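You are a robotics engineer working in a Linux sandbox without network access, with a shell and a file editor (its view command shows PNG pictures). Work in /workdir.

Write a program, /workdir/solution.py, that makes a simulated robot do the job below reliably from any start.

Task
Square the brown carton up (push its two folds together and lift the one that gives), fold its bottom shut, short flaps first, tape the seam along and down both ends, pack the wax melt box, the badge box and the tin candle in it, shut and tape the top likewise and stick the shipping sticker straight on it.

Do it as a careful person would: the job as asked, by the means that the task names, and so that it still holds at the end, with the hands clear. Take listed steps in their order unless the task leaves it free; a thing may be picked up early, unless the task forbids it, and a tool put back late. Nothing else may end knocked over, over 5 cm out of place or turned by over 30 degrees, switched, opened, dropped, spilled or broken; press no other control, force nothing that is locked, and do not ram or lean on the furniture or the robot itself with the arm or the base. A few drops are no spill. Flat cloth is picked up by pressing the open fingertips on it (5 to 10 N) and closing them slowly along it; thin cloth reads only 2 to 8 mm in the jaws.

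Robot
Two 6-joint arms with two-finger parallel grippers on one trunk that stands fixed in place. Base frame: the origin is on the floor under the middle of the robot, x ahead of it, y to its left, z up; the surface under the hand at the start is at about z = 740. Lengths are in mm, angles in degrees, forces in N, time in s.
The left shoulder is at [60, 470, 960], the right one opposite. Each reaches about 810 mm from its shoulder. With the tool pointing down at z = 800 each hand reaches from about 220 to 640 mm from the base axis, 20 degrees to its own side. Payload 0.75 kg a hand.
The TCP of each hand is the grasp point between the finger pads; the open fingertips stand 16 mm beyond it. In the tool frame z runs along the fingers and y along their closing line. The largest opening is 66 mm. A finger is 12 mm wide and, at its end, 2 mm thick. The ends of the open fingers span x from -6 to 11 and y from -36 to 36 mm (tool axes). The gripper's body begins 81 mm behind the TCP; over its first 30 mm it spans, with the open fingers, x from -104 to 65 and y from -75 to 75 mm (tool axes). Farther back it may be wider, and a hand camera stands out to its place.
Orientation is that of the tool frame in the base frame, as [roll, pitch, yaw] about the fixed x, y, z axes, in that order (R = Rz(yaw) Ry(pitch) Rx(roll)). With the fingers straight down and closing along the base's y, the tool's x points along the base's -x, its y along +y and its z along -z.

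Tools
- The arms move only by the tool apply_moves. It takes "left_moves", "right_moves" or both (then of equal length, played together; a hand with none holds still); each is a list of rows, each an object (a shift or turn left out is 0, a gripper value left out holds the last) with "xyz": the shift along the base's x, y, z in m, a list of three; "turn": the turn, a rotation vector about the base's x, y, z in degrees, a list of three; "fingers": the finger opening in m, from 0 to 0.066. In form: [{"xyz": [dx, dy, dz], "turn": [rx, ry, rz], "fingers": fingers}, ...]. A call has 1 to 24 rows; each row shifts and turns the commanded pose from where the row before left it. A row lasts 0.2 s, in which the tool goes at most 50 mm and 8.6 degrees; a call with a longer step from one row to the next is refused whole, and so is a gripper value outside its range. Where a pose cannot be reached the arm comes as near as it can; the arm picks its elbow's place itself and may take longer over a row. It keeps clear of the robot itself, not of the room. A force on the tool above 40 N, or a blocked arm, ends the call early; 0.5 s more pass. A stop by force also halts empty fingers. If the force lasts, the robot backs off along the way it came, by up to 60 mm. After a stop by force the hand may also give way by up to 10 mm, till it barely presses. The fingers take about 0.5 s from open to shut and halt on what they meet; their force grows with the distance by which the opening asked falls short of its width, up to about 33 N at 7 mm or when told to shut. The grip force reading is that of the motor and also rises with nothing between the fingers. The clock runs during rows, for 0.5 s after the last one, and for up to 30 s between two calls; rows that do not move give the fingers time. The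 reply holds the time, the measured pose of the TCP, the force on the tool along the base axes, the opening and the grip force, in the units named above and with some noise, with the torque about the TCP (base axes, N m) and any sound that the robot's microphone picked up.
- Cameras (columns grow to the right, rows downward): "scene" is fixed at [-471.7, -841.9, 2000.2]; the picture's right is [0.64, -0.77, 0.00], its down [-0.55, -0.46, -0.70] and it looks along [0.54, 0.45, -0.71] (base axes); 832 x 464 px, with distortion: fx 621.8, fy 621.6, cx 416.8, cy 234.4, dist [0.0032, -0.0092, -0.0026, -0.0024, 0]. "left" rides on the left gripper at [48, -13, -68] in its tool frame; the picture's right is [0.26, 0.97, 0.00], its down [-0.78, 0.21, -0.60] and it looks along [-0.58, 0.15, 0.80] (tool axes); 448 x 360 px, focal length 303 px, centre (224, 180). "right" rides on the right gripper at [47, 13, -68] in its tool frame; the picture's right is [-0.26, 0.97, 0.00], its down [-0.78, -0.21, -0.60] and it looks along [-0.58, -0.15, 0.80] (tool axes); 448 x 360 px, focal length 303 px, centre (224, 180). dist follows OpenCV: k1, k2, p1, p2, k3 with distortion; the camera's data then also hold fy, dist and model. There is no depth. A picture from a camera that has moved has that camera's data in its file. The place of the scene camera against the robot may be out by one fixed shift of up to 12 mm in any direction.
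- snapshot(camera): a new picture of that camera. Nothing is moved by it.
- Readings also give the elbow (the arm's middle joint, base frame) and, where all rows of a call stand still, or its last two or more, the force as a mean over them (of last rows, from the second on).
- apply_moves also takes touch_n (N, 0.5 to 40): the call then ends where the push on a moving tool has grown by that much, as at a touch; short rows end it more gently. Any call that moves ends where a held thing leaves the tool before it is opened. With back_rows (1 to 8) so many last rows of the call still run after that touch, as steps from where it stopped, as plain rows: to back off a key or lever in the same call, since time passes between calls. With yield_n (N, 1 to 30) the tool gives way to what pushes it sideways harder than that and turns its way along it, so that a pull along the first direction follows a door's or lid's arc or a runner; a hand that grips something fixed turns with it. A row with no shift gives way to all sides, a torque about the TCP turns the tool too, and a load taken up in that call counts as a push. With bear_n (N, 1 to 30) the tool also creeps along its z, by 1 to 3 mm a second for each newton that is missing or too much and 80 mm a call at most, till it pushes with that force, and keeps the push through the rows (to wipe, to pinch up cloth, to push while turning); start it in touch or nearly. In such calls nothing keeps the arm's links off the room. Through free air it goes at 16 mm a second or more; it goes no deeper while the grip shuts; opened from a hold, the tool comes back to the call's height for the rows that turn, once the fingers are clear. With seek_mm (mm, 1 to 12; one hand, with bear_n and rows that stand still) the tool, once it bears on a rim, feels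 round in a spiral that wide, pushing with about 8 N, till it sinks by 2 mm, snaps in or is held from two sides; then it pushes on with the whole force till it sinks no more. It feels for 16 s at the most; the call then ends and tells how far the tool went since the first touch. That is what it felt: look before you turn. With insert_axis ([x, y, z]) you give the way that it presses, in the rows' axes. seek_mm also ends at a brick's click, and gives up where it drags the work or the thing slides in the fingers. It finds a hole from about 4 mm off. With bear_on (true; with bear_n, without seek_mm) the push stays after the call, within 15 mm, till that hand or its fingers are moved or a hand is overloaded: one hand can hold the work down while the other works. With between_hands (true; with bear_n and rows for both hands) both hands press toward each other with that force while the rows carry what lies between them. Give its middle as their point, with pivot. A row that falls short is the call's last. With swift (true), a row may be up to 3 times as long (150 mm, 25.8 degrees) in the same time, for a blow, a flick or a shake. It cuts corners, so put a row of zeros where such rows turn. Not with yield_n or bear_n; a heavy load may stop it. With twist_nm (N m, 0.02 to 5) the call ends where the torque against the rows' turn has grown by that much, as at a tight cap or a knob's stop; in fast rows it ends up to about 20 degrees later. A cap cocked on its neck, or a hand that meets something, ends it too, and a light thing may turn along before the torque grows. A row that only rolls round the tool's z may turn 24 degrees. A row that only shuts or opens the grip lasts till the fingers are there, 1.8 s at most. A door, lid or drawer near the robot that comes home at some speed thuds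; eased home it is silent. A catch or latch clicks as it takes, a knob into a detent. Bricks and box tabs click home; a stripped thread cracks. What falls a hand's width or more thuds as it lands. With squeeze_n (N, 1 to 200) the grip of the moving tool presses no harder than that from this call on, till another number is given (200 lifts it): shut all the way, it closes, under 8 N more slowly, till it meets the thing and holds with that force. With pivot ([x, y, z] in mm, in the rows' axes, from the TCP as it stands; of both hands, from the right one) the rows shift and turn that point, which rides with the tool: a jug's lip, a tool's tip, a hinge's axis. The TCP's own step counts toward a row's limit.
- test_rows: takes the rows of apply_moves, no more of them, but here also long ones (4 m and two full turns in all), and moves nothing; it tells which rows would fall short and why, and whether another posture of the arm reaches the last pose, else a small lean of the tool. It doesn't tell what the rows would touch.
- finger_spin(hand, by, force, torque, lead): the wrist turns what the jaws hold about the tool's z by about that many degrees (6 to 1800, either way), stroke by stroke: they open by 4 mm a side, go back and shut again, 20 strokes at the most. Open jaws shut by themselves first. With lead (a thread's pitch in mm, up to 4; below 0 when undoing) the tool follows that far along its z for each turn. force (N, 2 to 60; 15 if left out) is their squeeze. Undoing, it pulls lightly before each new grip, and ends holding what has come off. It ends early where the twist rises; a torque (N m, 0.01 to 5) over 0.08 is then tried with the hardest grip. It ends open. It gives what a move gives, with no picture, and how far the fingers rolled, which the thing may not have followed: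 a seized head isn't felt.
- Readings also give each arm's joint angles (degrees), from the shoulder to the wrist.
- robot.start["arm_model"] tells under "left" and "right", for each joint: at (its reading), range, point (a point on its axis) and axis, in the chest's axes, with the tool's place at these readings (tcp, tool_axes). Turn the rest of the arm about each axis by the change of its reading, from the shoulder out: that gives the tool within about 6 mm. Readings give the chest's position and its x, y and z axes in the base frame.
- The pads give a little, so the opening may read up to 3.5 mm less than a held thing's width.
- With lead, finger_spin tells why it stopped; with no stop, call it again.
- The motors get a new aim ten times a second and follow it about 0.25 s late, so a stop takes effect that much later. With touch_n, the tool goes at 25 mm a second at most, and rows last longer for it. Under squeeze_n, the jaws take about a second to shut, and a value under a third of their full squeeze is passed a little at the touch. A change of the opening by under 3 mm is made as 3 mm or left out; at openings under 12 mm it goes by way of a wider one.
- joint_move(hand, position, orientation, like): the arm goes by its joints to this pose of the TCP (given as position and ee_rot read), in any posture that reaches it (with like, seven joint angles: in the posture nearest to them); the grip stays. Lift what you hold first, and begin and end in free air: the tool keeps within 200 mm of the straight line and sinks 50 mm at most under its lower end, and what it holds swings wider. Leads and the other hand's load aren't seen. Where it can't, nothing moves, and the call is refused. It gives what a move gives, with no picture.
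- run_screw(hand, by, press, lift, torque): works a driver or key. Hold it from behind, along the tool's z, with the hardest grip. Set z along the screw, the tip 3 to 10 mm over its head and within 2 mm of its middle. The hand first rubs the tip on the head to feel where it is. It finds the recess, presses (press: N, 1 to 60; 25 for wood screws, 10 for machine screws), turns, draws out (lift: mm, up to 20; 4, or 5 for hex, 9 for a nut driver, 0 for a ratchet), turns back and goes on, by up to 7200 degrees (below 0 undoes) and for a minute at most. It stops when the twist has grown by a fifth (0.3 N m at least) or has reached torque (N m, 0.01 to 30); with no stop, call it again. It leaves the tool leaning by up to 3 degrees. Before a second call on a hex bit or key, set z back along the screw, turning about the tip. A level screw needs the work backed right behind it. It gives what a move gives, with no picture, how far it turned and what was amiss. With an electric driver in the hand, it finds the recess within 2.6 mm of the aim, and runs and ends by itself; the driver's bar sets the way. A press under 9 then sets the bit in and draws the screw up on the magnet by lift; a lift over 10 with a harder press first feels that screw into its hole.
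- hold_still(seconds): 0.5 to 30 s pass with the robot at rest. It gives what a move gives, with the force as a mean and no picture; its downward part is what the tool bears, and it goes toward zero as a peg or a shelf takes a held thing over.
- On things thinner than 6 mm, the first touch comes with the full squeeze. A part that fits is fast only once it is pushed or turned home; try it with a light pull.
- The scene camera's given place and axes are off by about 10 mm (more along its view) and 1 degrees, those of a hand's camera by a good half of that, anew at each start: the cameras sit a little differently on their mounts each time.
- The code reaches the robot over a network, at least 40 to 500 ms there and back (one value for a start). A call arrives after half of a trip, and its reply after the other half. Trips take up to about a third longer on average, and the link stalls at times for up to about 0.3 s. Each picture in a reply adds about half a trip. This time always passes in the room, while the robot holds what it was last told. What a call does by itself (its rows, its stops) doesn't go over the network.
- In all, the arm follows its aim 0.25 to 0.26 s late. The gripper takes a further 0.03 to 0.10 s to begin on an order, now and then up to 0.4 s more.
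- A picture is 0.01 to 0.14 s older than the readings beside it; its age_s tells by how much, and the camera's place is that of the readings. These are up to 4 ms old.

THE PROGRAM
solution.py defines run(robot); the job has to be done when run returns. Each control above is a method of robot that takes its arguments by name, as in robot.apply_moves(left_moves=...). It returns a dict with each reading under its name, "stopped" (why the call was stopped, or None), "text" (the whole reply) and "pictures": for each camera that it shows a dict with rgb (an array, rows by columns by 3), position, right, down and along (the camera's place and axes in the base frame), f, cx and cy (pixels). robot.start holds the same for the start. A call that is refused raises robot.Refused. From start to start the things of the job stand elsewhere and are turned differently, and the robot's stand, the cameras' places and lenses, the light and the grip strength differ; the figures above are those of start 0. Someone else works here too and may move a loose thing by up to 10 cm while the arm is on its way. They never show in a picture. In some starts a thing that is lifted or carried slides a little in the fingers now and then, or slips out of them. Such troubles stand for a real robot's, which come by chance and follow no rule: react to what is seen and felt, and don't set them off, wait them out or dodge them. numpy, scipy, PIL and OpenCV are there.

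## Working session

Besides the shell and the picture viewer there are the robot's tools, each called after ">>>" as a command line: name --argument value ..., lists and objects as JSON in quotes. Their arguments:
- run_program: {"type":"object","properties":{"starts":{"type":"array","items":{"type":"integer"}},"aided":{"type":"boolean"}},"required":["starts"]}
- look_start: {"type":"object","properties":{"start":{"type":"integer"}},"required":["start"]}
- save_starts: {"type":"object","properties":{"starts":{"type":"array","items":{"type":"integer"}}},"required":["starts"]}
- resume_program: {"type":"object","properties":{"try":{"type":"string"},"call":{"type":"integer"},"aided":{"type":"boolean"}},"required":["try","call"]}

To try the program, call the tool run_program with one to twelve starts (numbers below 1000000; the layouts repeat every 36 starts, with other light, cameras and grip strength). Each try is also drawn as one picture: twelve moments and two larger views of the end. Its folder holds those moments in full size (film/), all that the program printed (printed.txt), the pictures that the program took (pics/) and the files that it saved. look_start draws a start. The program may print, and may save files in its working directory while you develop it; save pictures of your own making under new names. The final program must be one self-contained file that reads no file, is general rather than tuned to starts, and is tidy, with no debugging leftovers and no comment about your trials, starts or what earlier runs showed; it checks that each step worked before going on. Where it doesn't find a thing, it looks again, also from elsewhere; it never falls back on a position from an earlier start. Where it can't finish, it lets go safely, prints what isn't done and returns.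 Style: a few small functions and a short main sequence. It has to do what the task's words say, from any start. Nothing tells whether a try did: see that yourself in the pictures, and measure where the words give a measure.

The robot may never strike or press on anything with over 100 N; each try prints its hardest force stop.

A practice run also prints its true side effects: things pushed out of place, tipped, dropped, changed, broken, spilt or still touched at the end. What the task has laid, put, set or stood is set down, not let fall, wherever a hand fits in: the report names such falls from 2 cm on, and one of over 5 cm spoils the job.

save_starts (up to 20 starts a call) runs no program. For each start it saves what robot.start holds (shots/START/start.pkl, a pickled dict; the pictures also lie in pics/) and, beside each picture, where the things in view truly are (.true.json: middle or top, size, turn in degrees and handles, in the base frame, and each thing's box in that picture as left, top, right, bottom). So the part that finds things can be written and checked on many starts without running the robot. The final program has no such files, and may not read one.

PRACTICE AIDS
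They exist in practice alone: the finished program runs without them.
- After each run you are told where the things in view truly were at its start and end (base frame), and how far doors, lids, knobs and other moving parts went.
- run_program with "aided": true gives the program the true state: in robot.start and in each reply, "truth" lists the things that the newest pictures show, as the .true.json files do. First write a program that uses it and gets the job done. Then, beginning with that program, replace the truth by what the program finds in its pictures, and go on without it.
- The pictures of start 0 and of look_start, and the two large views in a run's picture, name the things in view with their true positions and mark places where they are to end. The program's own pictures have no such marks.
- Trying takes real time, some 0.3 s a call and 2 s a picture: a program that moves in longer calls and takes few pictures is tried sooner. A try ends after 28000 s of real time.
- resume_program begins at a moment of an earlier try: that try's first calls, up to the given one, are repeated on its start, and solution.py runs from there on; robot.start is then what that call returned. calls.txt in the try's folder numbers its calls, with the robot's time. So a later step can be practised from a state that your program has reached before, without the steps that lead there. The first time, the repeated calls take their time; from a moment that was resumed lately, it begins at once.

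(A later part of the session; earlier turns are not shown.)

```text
truly, parts that move: brown carton left bottom flap turns from 90 (shut) to 0 (open) degrees: 0 at the start, 0 to 0 on the way, 0 at the end; brown carton front bottom flap turns from 90 (shut) to 0 (open) degrees: 0 at the start, 0 to 0.8 on the way, 0.8 at the end; brown carton back bottom flap turns from 90 (shut) to 0 (open) degrees: 0 at the start, -11.6 to 0 on the way, -2.2 at the end; brown carton left wall turns from 90 (shut) to 0 (open) degrees: 2 at the start, 2 to 135 on the way, 91.2 at the end; brown carton right bottom flap turns from 90 (shut) to 0 (open) degrees: -0 at the start, -0 to -0 on the way, -0 at the end; brown carton back wall turns from 90 (shut) to 0 (open) degrees: 178 at the start, 45 to 178 on the way, 88.8 at the end; brown carton right wall turns from 90 (shut) to 0 (open) degrees: 2 at the start, 2 to 135 on the way, 91.2 at the end; brown carton left top flap turns from 90 (shut) to 0 (open) degrees: 0 at the start, 0 to 0 on the way, 0 at the end

start 4: the program ran to its end; ended at 400 s after 249 calls; force stops 0; side effects: none; picture: runs/093_start4/film.png
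truly, at the start (base frame, mm): wax melt box middle [264.0, 142.0, 756.0], turned -134.0 degrees; brown carton inside top [230.0, -124.0, 818.0], turned -76.0 degrees; badge box middle [471.0, -49.0, 754.0], turned 121.0 degrees; tin candle middle [383.0, 108.0, 758.0], turned 173.0 degrees; shipping sticker middle [471.0, 233.0, 815.0], turned -74.0 degrees; brown carton back top flap middle [397.0, -236.0, 751.0], turned to 0.0 degrees (shut 90.0, open 0.0); label feeder middle [495.0, 240.0, 777.0], turned -74.0 degrees; brown carton back wall middle [311.0, -258.0, 751.0], turned to 178.0 degrees (shut 90.0, open 0.0); brown carton right top flap middle [401.0, -266.0, 744.0], turned to -0.0 degrees (shut 90.0, open 0.0); brown carton front top flap middle [360.0, -91.0, 742.0], turned to 0.0 degrees (shut 90.0, open 0.0); brown carton right wall middle [319.0, -287.0, 744.0], turned to 2.0 degrees (shut 90.0, open 0.0); brown carton left top flap middle [348.0, -62.0, 748.0], turned to 0.0 degrees (shut 90.0, open 0.0); brown carton left wall middle [266.0, -84.0, 748.0], turned to 2.0 degrees (shut 90.0, open 0.0); brown carton back bottom flap middle [225.0, -280.0, 751.0], turned to 0.0 degrees (shut 90.0, open 0.0); brown carton right bottom flap middle [236.0, -308.0, 744.0], turned to -0.0 degrees (shut 90.0, open 0.0); brown carton front bottom flap middle [188.0, -135.0, 742.0], turned to 0.0 degrees (shut 90.0, open 0.0)
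truly, at the end (base frame, mm): brown carton middle [278.0, -151.0, 866.0], turned -62.0 degrees; brown carton inside top [346.0, -115.0, 911.0], turned -62.0 degrees; badge box middle [341.0, 294.0, 754.0], turned 90.0 degrees; shipping sticker middle [471.0, 233.0, 815.0], turned -74.0 degrees; brown carton right bottom flap middle [396.0, -210.0, 951.0], turned to -0.0 degrees (shut 90.0, open 0.0); brown carton left bottom flap middle [296.0, -21.0, 951.0], turned to 0.0 degrees (shut 90.0, open 0.0); brown carton front bottom flap middle [278.0, -151.0, 955.0], turned to 0.3 degrees (shut 90.0, open 0.0); brown carton right wall middle [396.0, -210.0, 866.0], turned to 90.1 degrees (shut 90.0, open 0.0); brown carton left wall middle [296.0, -21.0, 866.0], turned to 90.1 degrees (shut 90.0, open 0.0); brown carton back bottom flap middle [415.0, -79.0, 955.0], turned to -1.4 degrees (shut 90.0, open 0.0); brown carton right top flap middle [396.0, -210.0, 782.0], turned to -0.0 degrees (shut 90.0, open 0.0); label feeder middle [495.0, 240.0, 777.0], turned -74.0 degrees; brown carton back wall middle [414.0, -79.0, 866.0], turned to 89.9 degrees (shut 90.0, open 0.0); brown carton left top flap middle [296.0, -21.0, 782.0], turned to 0.0 degrees (shut 90.0, open 0.0); brown carton front top flap middle [279.0, -151.0, 778.0], turned to 1.3 degrees (shut 90.0, open 0.0); red tape gun middle [418.0, -643.0, 769.0], turned 6.0 degrees
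truly, parts that move: brown carton back top flap turns from 90 (shut) to 0 (open) degrees: 0 at the start, 0 to 0.2 on the way, 0.2 at the end; brown carton back wall turns from 90 (shut) to 0 (open) degrees: 178 at the start, 45.2 to 178 on the way, 89.9 at the end; brown carton right top flap turns from 90 (shut) to 0 (open) degrees: -0 at the start, -0 to -0 on the way, -0 at the end; brown carton front top flap turns from 90 (shut) to 0 (open) degrees: 0 at the start, 0 to 1.3 on the way, 1.3 at the end; brown carton right wall turns from 90 (shut) to 0 (open) degrees: 2 at the start, 2 to 134.8 on the way, 90.1 at the end; brown carton left top flap turns from 90 (shut) to 0 (open) degrees: 0 at the start, 0 to 0 on the way, 0 at the end; brown carton left wall turns from 90 (shut) to 0 (open) degrees: 2 at the start, 2 to 134.8 on the way, 90.1 at the end; brown carton back bottom flap turns from 90 (shut) to 0 (open) degrees: 0 at the start, -8 to 0 on the way, -1.4 at the end

start 6: the program ran to its end; ended at 306 s after 202 calls; force stops 0; side effects: none; picture: runs/093_start6/film.png
truly, at the start (base frame, mm): brown carton middle [408.0, -111.0, 742.0], turned -105.0 degrees; wax melt box middle [328.0, 72.0, 756.0], turned -12.0 degrees; brown carton inside top [365.0, -99.0, 818.0], turned -105.0 degrees; badge box middle [301.0, 276.0, 754.0], turned -18.0 degrees; tin candle middle [336.0, 186.0, 758.0], turned -23.0 degrees; shipping sticker middle [442.0, 207.0, 815.0], turned -104.0 degrees; brown carton left bottom flap middle [334.0, -59.0, 748.0], turned to 0.0 degrees (shut 90.0, open 0.0); brown carton front bottom flap middle [323.0, -87.0, 742.0], turned to 0.0 degrees (shut 90.0, open 0.0); brown carton left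 wall middle [416.0, -82.0, 748.0], turned to 2.0 degrees (shut 90.0, open 0.0); brown carton back bottom flap middle [283.0, -232.0, 751.0], turned to 0.0 degrees (shut 90.0, open 0.0); brown carton back wall middle [368.0, -256.0, 751.0], turned to 178.0 degrees (shut 90.0, open 0.0); brown carton right bottom flap middle [278.0, -262.0, 744.0], turned to -0.0 degrees (shut 90.0, open 0.0); brown carton right wall middle [360.0, -285.0, 744.0], turned to 2.0 degrees (shut 90.0, open 0.0); brown carton left top flap middle [498.0, -105.0, 748.0], turned to 0.0 degrees (shut 90.0, open 0.0); brown carton front top flap middle [494.0, -135.0, 742.0], turned to 0.0 degrees (shut 90.0, open 0.0); brown carton back top flap middle [454.0, -279.0, 751.0], turned to 0.0 degrees (shut 90.0, open 0.0)
truly, at the end (base frame, mm): brown carton middle [278.0, -156.0, 866.0], turned -61.0 degrees; wax melt box middle [404.0, 364.0, 756.0], turned 91.0 degrees; brown carton inside top [345.0, -120.0, 911.0], turned -61.0 degrees; shipping sticker middle [442.0, 207.0, 815.0], turned -104.0 degrees; brown carton right bottom flap middle [396.0, -213.0, 951.0], turned to -0.0 degrees (shut 90.0, open 0.0); brown carton front bottom flap middle [278.0, -156.0, 955.0], turned to 0.3 degrees (shut 90.0, open 0.0); brown carton right wall middle [396.0, -212.0, 866.0], turned to 90.6 degrees (shut 90.0, open 0.0); brown carton left bottom flap middle [294.0, -25.0, 951.0], turned to 0.0 degrees (shut 90.0, open 0.0); brown carton back bottom flap middle [413.0, -81.0, 955.0], turned to -1.8 degrees (shut 90.0, open 0.0); brown carton left wall middle [294.0, -25.0, 866.0], turned to 90.6 degrees (shut 90.0, open 0.0); brown carton right top flap middle [396.0, -213.0, 782.0], turned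 to 0.0 degrees (shut 90.0, open 0.0); label feeder middle [468.0, 201.0, 777.0], turned -104.0 degrees; brown carton back wall middle [412.0, -81.0, 866.0], turned to 89.4 degrees (shut 90.0, open 0.0); brown carton front top flap middle [279.0, -156.0, 778.0], turned to 1.3 degrees (shut 90.0, open 0.0); brown carton left top flap middle [294.0, -25.0, 782.0], turned to 0.0 degrees (shut 90.0, open 0.0); brown carton back top flap middle [412.0, -81.0, 778.0], turned to 0.1 degrees (shut 90.0, open 0.0)
truly, parts that move: brown carton left bottom flap turns from 90 (shut) to 0 (open) degrees: 0 at the start, 0 to 0 on the way, 0 at the end; brown carton front bottom flap turns from 90 (shut) to 0 (open) degrees: 0 at the start, 0 to 0.3 on the way, 0.3 at the end; brown carton left wall turns from 90 (shut) to 0 (open) degrees: 2 at the start, 2 to 135 on the way, 90.6 at the end; brown carton back bottom flap turns from 90 (shut) to 0 (open) degrees: 0 at the start, -13.8 to 0 on the way, -1.8 at the end; brown carton back wall turns from 90 (shut) to 0 (open) degrees: 178 at the start, 45 to 178 on the way, 89.4 at the end; brown carton right bottom flap turns from 90 (shut) to 0 (open) degrees: -0 at the start, -0 to -0 on the way, -0 at the end; brown carton right wall turns from 90 (shut) to 0 (open) degrees: 2 at the start, 2 to 135 on the way, 90.6 at the end; brown carton left top flap turns from 90 (shut) to 0 (open) degrees: 0 at the start, 0 to 0 on the way, 0 at the end

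start 7: the program ran to its end; ended at 479 s after 381 calls; force stops 0; side effects: none; picture: runs/093_start7/film.png
truly, at the start (base frame, mm): brown carton middle [341.0, -198.0, 742.0], turned -76.0 degrees; wax melt box middle [359.0, -6.0, 756.0], turned -37.0 degrees; brown carton inside top [298.0, -210.0, 818.0], turned -76.0 degrees; badge box middle [331.0, 99.0, 754.0], turned -168.0 degrees; tin candle middle [223.0, -14.0, 758.0], turned -96.0 degrees; shipping sticker middle [446.0, 142.0, 815.0], turned -72.0 degrees; brown carton back top flap middle [464.0, -321.0, 751.0], turned to 0.0 degrees (shut 90.0, open 0.0); brown carton back wall middle [378.0, -344.0, 751.0], turned to 178.0 degrees (shut 90.0, open 0.0); label feeder middle [470.0, 150.0, 777.0], turned -72.0 degrees; brown carton back bottom flap middle [292.0, -366.0, 751.0], turned to 0.0 degrees (shut 90.0, open 0.0); brown carton front top flap middle [427.0, -176.0, 742.0], turned to 0.0 degrees (shut 90.0, open 0.0); leaflet middle [698.0, -257.0, 873.0], turned -90.0 degrees; brown carton left top flap middle [416.0, -148.0, 748.0], turned to 0.0 degrees (shut 90.0, open 0.0); brown carton left wall middle [333.0, -169.0, 748.0], turned to 2.0 degrees (shut 90.0, open 0.0); brown carton front bottom flap middle [255.0, -221.0, 742.0], turned to 0.0 degrees (shut 90.0, open 0.0); brown carton left bottom flap middle [251.0, -190.0, 748.0], turned to 0.0 degrees (shut 90.0, open 0.0)
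truly, at the end (base frame, mm): brown carton middle [273.0, -154.0, 866.0], turned -63.0 degrees; wax melt box middle [369.0, 289.0, 756.0], turned 90.0 degrees; brown carton inside top [342.0, -120.0, 911.0], turned -63.0 degrees; badge box middle [302.0, 187.0, 754.0], turned 0.0 degrees; tin candle middle [268.0, 290.0, 758.0], turned 16.0 degrees; shipping sticker middle [446.0, 142.0, 815.0], turned -72.0 degrees; brown carton right bottom flap middle [389.0, -215.0, 951.0], turned to -0.0 degrees (shut 90.0, open 0.0); brown carton left bottom flap middle [294.0, -23.0, 951.0], turned to 0.0 degrees (shut 90.0, open 0.0); brown carton front bottom flap middle [273.0, -154.0, 955.0], turned to 0.4 degrees (shut 90.0, open 0.0); brown carton right wall middle [389.0, -215.0, 866.0], turned to 90.7 degrees (shut 90.0, open 0.0); brown carton back bottom flap middle [411.0, -83.0, 955.0], turned to -1.4 degrees (shut 90.0, open 0.0); brown carton left wall middle [294.0, -23.0, 866.0], turned to 90.7 degrees (shut 90.0, open 0.0); brown carton right top flap middle [389.0, -215.0, 782.0], turned to -0.0 degrees (shut 90.0, open 0.0); label feeder middle [470.0, 150.0, 777.0], turned -72.0 degrees; brown carton back wall middle [410.0, -84.0, 866.0], turned to 89.3 degrees (shut 90.0, open 0.0); brown carton front top flap middle [274.0, -154.0, 778.0], turned to 1.4 degrees (shut 90.0, open 0.0)
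truly, parts that move: brown carton back top flap turns from 90 (shut) to 0 (open) degrees: 0 at the start, 0 to 0.1 on the way, 0.1 at the end; brown carton back wall turns from 90 (shut) to 0 (open) degrees: 178 at the start, 45 to 178 on the way, 89.3 at the end; brown carton back bottom flap turns from 90 (shut) to 0 (open) degrees: 0 at the start, -11.2 to 0 on the way, -1.4 at the end; brown carton front top flap turns from 90 (shut) to 0 (open) degrees: 0 at the start, 0 to 1.4 on the way, 1.4 at the end; brown carton left top flap turns from 90 (shut) to 0 (open) degrees: 0 at the start, 0 to 0 on the way, 0 at the end; brown carton left wall turns from 90 (shut) to 0 (open) degrees: 2 at the start, 2 to 135 on the way, 90.7 at the end; brown carton front bottom flap turns from 90 (shut) to 0 (open) degrees: 0 at the start, 0 to 0.4 on the way, 0.4 at the end; brown carton left bottom flap turns from 90 (shut) to 0 (open) degrees: 0 at the start, 0 to 0 on the way, 0 at the end

start 9: the program ran to its end; ended at 377 s after 273 calls; force stops 0; side effects: none; picture: runs/093_start9/film.png
truly, at the start (base frame, mm): brown carton middle [384.0, -265.0, 742.0], turned -57.0 degrees; wax melt box middle [256.0, -58.0, 756.0], turned 140.0 degrees; brown carton inside top [347.0, -290.0, 818.0], turned -57.0 degrees; badge box middle [369.0, 148.0, 754.0], turned 106.0 degrees; tin candle middle [551.0, -142.0, 758.0], turned -18.0 degrees; shipping sticker middle [482.0, 53.0, 815.0], turned -74.0 degrees; brown carton left bottom flap middle [296.0, -287.0, 748.0], turned to 0.0 degrees (shut 90.0, open 0.0); brown carton front bottom flap middle [310.0, -314.0, 742.0], turned to 0.0 degrees (shut 90.0, open 0.0); brown carton back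 bottom flap middle [392.0, -439.0, 751.0], turned to 0.0 degrees (shut 90.0, open 0.0); brown carton left wall middle [367.0, -240.0, 748.0], turned to 2.0 degrees (shut 90.0, open 0.0); brown carton back wall middle [467.0, -390.0, 751.0], turned to 178.0 degrees (shut 90.0, open 0.0); brown carton left top flap middle [438.0, -193.0, 748.0], turned to 0.0 degrees (shut 90.0, open 0.0); brown carton front top flap middle [458.0, -216.0, 742.0], turned to 0.0 degrees (shut 90.0, open 0.0); brown carton back top flap middle [541.0, -341.0, 751.0], turned to 0.0 degrees (shut 90.0, open 0.0); red tape gun middle [402.0, -680.0, 769.0], turned -16.0 degrees; gift tray middle [359.0, 965.0, 752.0], turned -90.0 degrees
truly, at the end (base frame, mm): brown carton middle [262.0, -158.0, 866.0], turned -62.0 degrees; wax melt box middle [267.0, 189.0, 756.0], turned -89.0 degrees; brown carton inside top [330.0, -122.0, 911.0], turned -62.0 degrees; badge box middle [370.0, 188.0, 754.0], turned 0.0 degrees; tin candle middle [441.0, 257.0, 758.0], turned 90.0 degrees; shipping sticker middle [482.0, 53.0, 815.0], turned -74.0 degrees; brown carton right bottom flap middle [379.0, -215.0, 951.0], turned to -0.0 degrees (shut 90.0, open 0.0); brown carton left bottom flap middle [279.0, -26.0, 951.0], turned to 0.0 degrees (shut 90.0, open 0.0); brown carton front bottom flap middle [262.0, -158.0, 955.0], turned to 0.1 degrees (shut 90.0, open 0.0); brown carton right wall middle [379.0, -215.0, 866.0], turned to 90.9 degrees (shut 90.0, open 0.0); brown carton back bottom flap middle [398.0, -83.0, 955.0], turned to -2.4 degrees (shut 90.0, open 0.0); brown carton left wall middle [279.0, -26.0, 866.0], turned to 90.9 degrees (shut 90.0, open 0.0); brown carton right top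 flap middle [379.0, -215.0, 782.0], turned to -0.0 degrees (shut 90.0, open 0.0); brown carton back wall middle [396.0, -83.0, 866.0], turned to 89.1 degrees (shut 90.0, open 0.0); brown carton left top flap middle [279.0, -26.0, 782.0], turned to 0.0 degrees (shut 90.0, open 0.0); label feeder middle [507.0, 61.0, 777.0], turned -74.0 degrees
truly, parts that move: brown carton left bottom flap turns from 90 (shut) to 0 (open) degrees: 0 at the start, 0 to 0 on the way, 0 at the end; brown carton front bottom flap turns from 90 (shut) to 0 (open) degrees: 0 at the start, 0 to 0.1 on the way, 0.1 at the end; brown carton back bottom flap turns from 90 (shut) to 0 (open) degrees: 0 at the start, -13.4 to 0 on the way, -2.4 at the end; brown carton left wall turns from 90 (shut) to 0 (open) degrees: 2 at the start, 2 to 135 on the way, 90.9 at the end; brown carton back wall turns from 90 (shut) to 0 (open) degrees: 178 at the start, 45 to 178 on the way, 89.1 at the end; brown carton left top flap turns from 90 (shut) to 0 (open) degrees: 0 at the start, 0 to 0 on the way, 0 at the end; brown carton front top flap turns from 90 (shut) to 0 (open) degrees: 0 at the start, 0 to 1.4 on the way, 1.4 at the end; brown carton back top flap turns from 90 (shut) to 0 (open) degrees: 0 at the start, 0 to 0 on the way, 0 at the end

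start 10: the program ran to its end; ended at 296 s after 208 calls; force stops 0; side effects: none; picture: runs/093_start10/film.png
truly, at the start (base frame, mm): brown carton middle [311.0, -70.0, 742.0], turned -83.0 degrees; wax melt box middle [373.0, 304.0, 756.0], turned -124.0 degrees; brown carton inside top [266.0, -75.0, 818.0], turned -83.0 degrees; badge box middle [290.0, 162.0, 754.0], turned 60.0 degrees; tin candle middle [398.0, 138.0, 758.0], turned -4.0 degrees; shipping sticker middle [553.0, 149.0, 815.0], turned -91.0 degrees; brown carton left wall middle [307.0, -40.0, 748.0], turned to 2.0 degrees (shut 90.0, open 0.0); brown carton left top flap middle [391.0, -29.0, 748.0], turned to 0.0 degrees (shut 90.0, open 0.0); brown carton front top flap middle [399.0, -58.0, 742.0], turned to 0.0 degrees (shut 90.0, open 0.0); brown carton back wall middle [329.0, -218.0, 751.0], turned to 178.0 degrees (shut 90.0, open 0.0); brown carton left bottom flap middle [223.0, -50.0, 748.0], turned to 0.0 degrees (shut 90.0, open 0.0); brown carton front bottom flap middle [222.0, -81.0, 742.0], turned to 0.0 degrees (shut 90.0, open 0.0); brown carton back top flap middle [418.0, -207.0, 751.0], turned to 0.0 degrees (shut 90.0, open 0.0); brown carton back bottom flap middle [241.0, -229.0, 751.0], turned to 0.0 degrees (shut 90.0, open 0.0); label feeder middle [579.0, 148.0, 777.0], turned -91.0 degrees
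truly, at the end (base frame, mm): brown carton middle [269.0, -149.0, 866.0], turned -63.0 degrees; wax melt box middle [373.0, 304.0, 756.0], turned -124.0 degrees; brown carton inside top [338.0, -115.0, 911.0], turned -63.0 degrees; badge box middle [298.0, 189.0, 754.0], turned -180.0 degrees; tin candle middle [406.0, 189.0, 758.0], turned 141.0 degrees; shipping sticker middle [553.0, 149.0, 815.0], turned -91.0 degrees; brown carton right bottom flap middle [385.0, -209.0, 951.0], turned to -0.0 degrees (shut 90.0, open 0.0); brown carton left bottom flap middle [289.0, -18.0, 951.0], turned to 0.0 degrees (shut 90.0, open 0.0); brown carton front bottom flap middle [269.0, -149.0, 955.0], turned to 0.2 degrees (shut 90.0, open 0.0); brown carton right wall middle [385.0, -209.0, 866.0], turned to 90.9 degrees (shut 90.0, open 0.0); brown carton back bottom flap middle [406.0, -78.0, 955.0], turned to -1.5 degrees (shut 90.0, open 0.0); brown carton left wall middle [289.0, -18.0, 866.0], turned to 90.9 degrees (shut 90.0, open 0.0); brown carton right top flap middle [385.0, -209.0, 782.0], turned to -0.0 degrees (shut 90.0, open 0.0); brown carton back wall middle [405.0, -78.0, 866.0], turned to 89.1 degrees (shut 90.0, open 0.0); brown carton left top flap middle [289.0, -18.0, 782.0], turned to 0.0 degrees (shut 90.0, open 0.0); brown carton front top flap middle [270.0, -149.0, 778.0], turned to 1.3 degrees (shut 90.0, open 0.0)
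truly, parts that move: brown carton left wall turns from 90 (shut) to 0 (open) degrees: 2 at the start, 2 to 135 on the way, 90.9 at the end; brown carton left top flap turns from 90 (shut) to 0 (open) degrees: 0 at the start, 0 to 0 on the way, 0 at the end; brown carton front top flap turns from 90 (shut) to 0 (open) degrees: 0 at the start, 0 to 1.4 on the way, 1.3 at the end; brown carton back wall turns from 90 (shut) to 0 (open) degrees: 178 at the start, 45 to 178 on the way, 89.1 at the end; brown carton left bottom flap turns from 90 (shut) to 0 (open) degrees: 0 at the start, 0 to 0 on the way, 0 at the end; brown carton front bottom flap turns from 90 (shut) to 0 (open) degrees: 0 at the start, 0 to 0.2 on the way, 0.2 at the end; brown carton back top flap turns from 90 (shut) to 0 (open) degrees: 0 at the start, 0 to 0 on the way, 0 at the end; brown carton back bottom flap turns from 90 (shut) to 0 (open) degrees: 0 at the start, -7.4 to 0 on the way, -1.5 at the end

start 11: the program ran to its end; ended at 328 s after 213 calls; force stops 0; side effects: none; picture: runs/093_start11/film.png
truly, at the start (base frame, mm): brown carton middle [435.0, -78.0, 742.0], turned -103.0 degrees; wax melt box middle [535.0, 113.0, 756.0], turned -17.0 degrees; brown carton inside top [391.0, -69.0, 818.0], turned -103.0 degrees; badge box middle [332.0, 128.0, 754.0], turned -79.0 degrees; tin candle middle [256.0, 244.0, 758.0], turned -15.0 degrees; shipping sticker middle [438.0, 294.0, 815.0], turned -95.0 degrees; label feeder middle [463.0, 291.0, 777.0], turned -95.0 degrees; brown carton left bottom flap middle [358.0, -31.0, 748.0], turned to 0.0 degrees (shut 90.0, open 0.0); brown carton front bottom flap middle [348.0, -59.0, 742.0],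 turned to 0.0 degrees (shut 90.0, open 0.0); brown carton back bottom flap middle [315.0, -205.0, 751.0], turned to 0.0 degrees (shut 90.0, open 0.0); brown carton right bottom flap middle [313.0, -236.0, 744.0], turned to -0.0 degrees (shut 90.0, open 0.0); brown carton left wall middle [441.0, -49.0, 748.0], turned to 2.0 degrees (shut 90.0, open 0.0); brown carton back wall middle [402.0, -225.0, 751.0], turned to 178.0 degrees (shut 90.0, open 0.0); brown carton right wall middle [396.0, -254.0, 744.0], turned to 2.0 degrees (shut 90.0, open 0.0); brown carton left top flap middle [524.0, -67.0, 748.0], turned to 0.0 degrees (shut 90.0, open 0.0); brown carton front top flap middle [521.0, -98.0, 742.0], turned to 0.0 degrees (shut 90.0, open 0.0)
truly, at the end (base frame, mm): brown carton middle [270.0, -150.0, 866.0], turned -62.0 degrees; wax melt box middle [583.0, 394.0, 756.0], turned -44.0 degrees; brown carton inside top [338.0, -114.0, 911.0], turned -62.0 degrees; shipping sticker middle [438.0, 294.0, 815.0], turned -95.0 degrees; brown carton right bottom flap middle [387.0, -208.0, 951.0], turned to -0.0 degrees (shut 90.0, open 0.0); brown carton left bottom flap middle [288.0, -18.0, 951.0], turned to 0.0 degrees (shut 90.0, open 0.0); brown carton front bottom flap middle [270.0, -150.0, 955.0], turned to 0.0 degrees (shut 90.0, open 0.0); brown carton right wall middle [387.0, -207.0, 866.0], turned to 90.9 degrees (shut 90.0, open 0.0); brown carton back bottom flap middle [406.0, -76.0, 955.0], turned to -1.4 degrees (shut 90.0, open 0.0); brown carton left wall middle [288.0, -18.0, 866.0], turned to 90.9 degrees (shut 90.0, open 0.0); brown carton right top flap middle [387.0, -208.0, 782.0], turned to -0.0 degrees (shut 90.0, open 0.0); brown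 carton back wall middle [405.0, -76.0, 866.0], turned to 89.1 degrees (shut 90.0, open 0.0); label feeder middle [463.0, 291.0, 777.0], turned -95.0 degrees; brown carton left top flap middle [288.0, -18.0, 782.0], turned to 0.0 degrees (shut 90.0, open 0.0); brown carton front top flap middle [271.0, -149.0, 778.0], turned to 1.3 degrees (shut 90.0, open 0.0); brown carton back top flap middle [405.0, -76.0, 778.0], turned to 0.0 degrees (shut 90.0, open 0.0)
truly, parts that move: brown carton left bottom flap turns from 90 (shut) to 0 (open) degrees: 0 at the start, 0 to 0 on the way, 0 at the end; brown carton front bottom flap turns from 90 (shut) to 0 (open) degrees: 0 at the start, 0 to 0 on the way, 0 at the end; brown carton back bottom flap turns from 90 (shut) to 0 (open) degrees: 0 at the start, -13.6 to 0 on the way, -1.4 at the end; brown carton right bottom flap turns from 90 (shut) to 0 (open) degrees: -0 at the start, -0 to -0 on the way, -0 at the end; brown carton left wall turns from 90 (shut) to 0 (open) degrees: 2 at the start, 2 to 135 on the way, 90.9 at the end; brown carton back wall turns from 90 (shut) to 0 (open) degrees: 178 at the start, 45 to 178 on the way, 89.1 at the end; brown carton right wall turns from 90 (shut) to 0 (open) degrees: 2 at the start, 2 to 135 on the way, 90.9 at the end; brown carton left top flap turns from 90 (shut) to 0 (open) degrees: 0 at the start, 0 to 0 on the way, 0 at the end
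```

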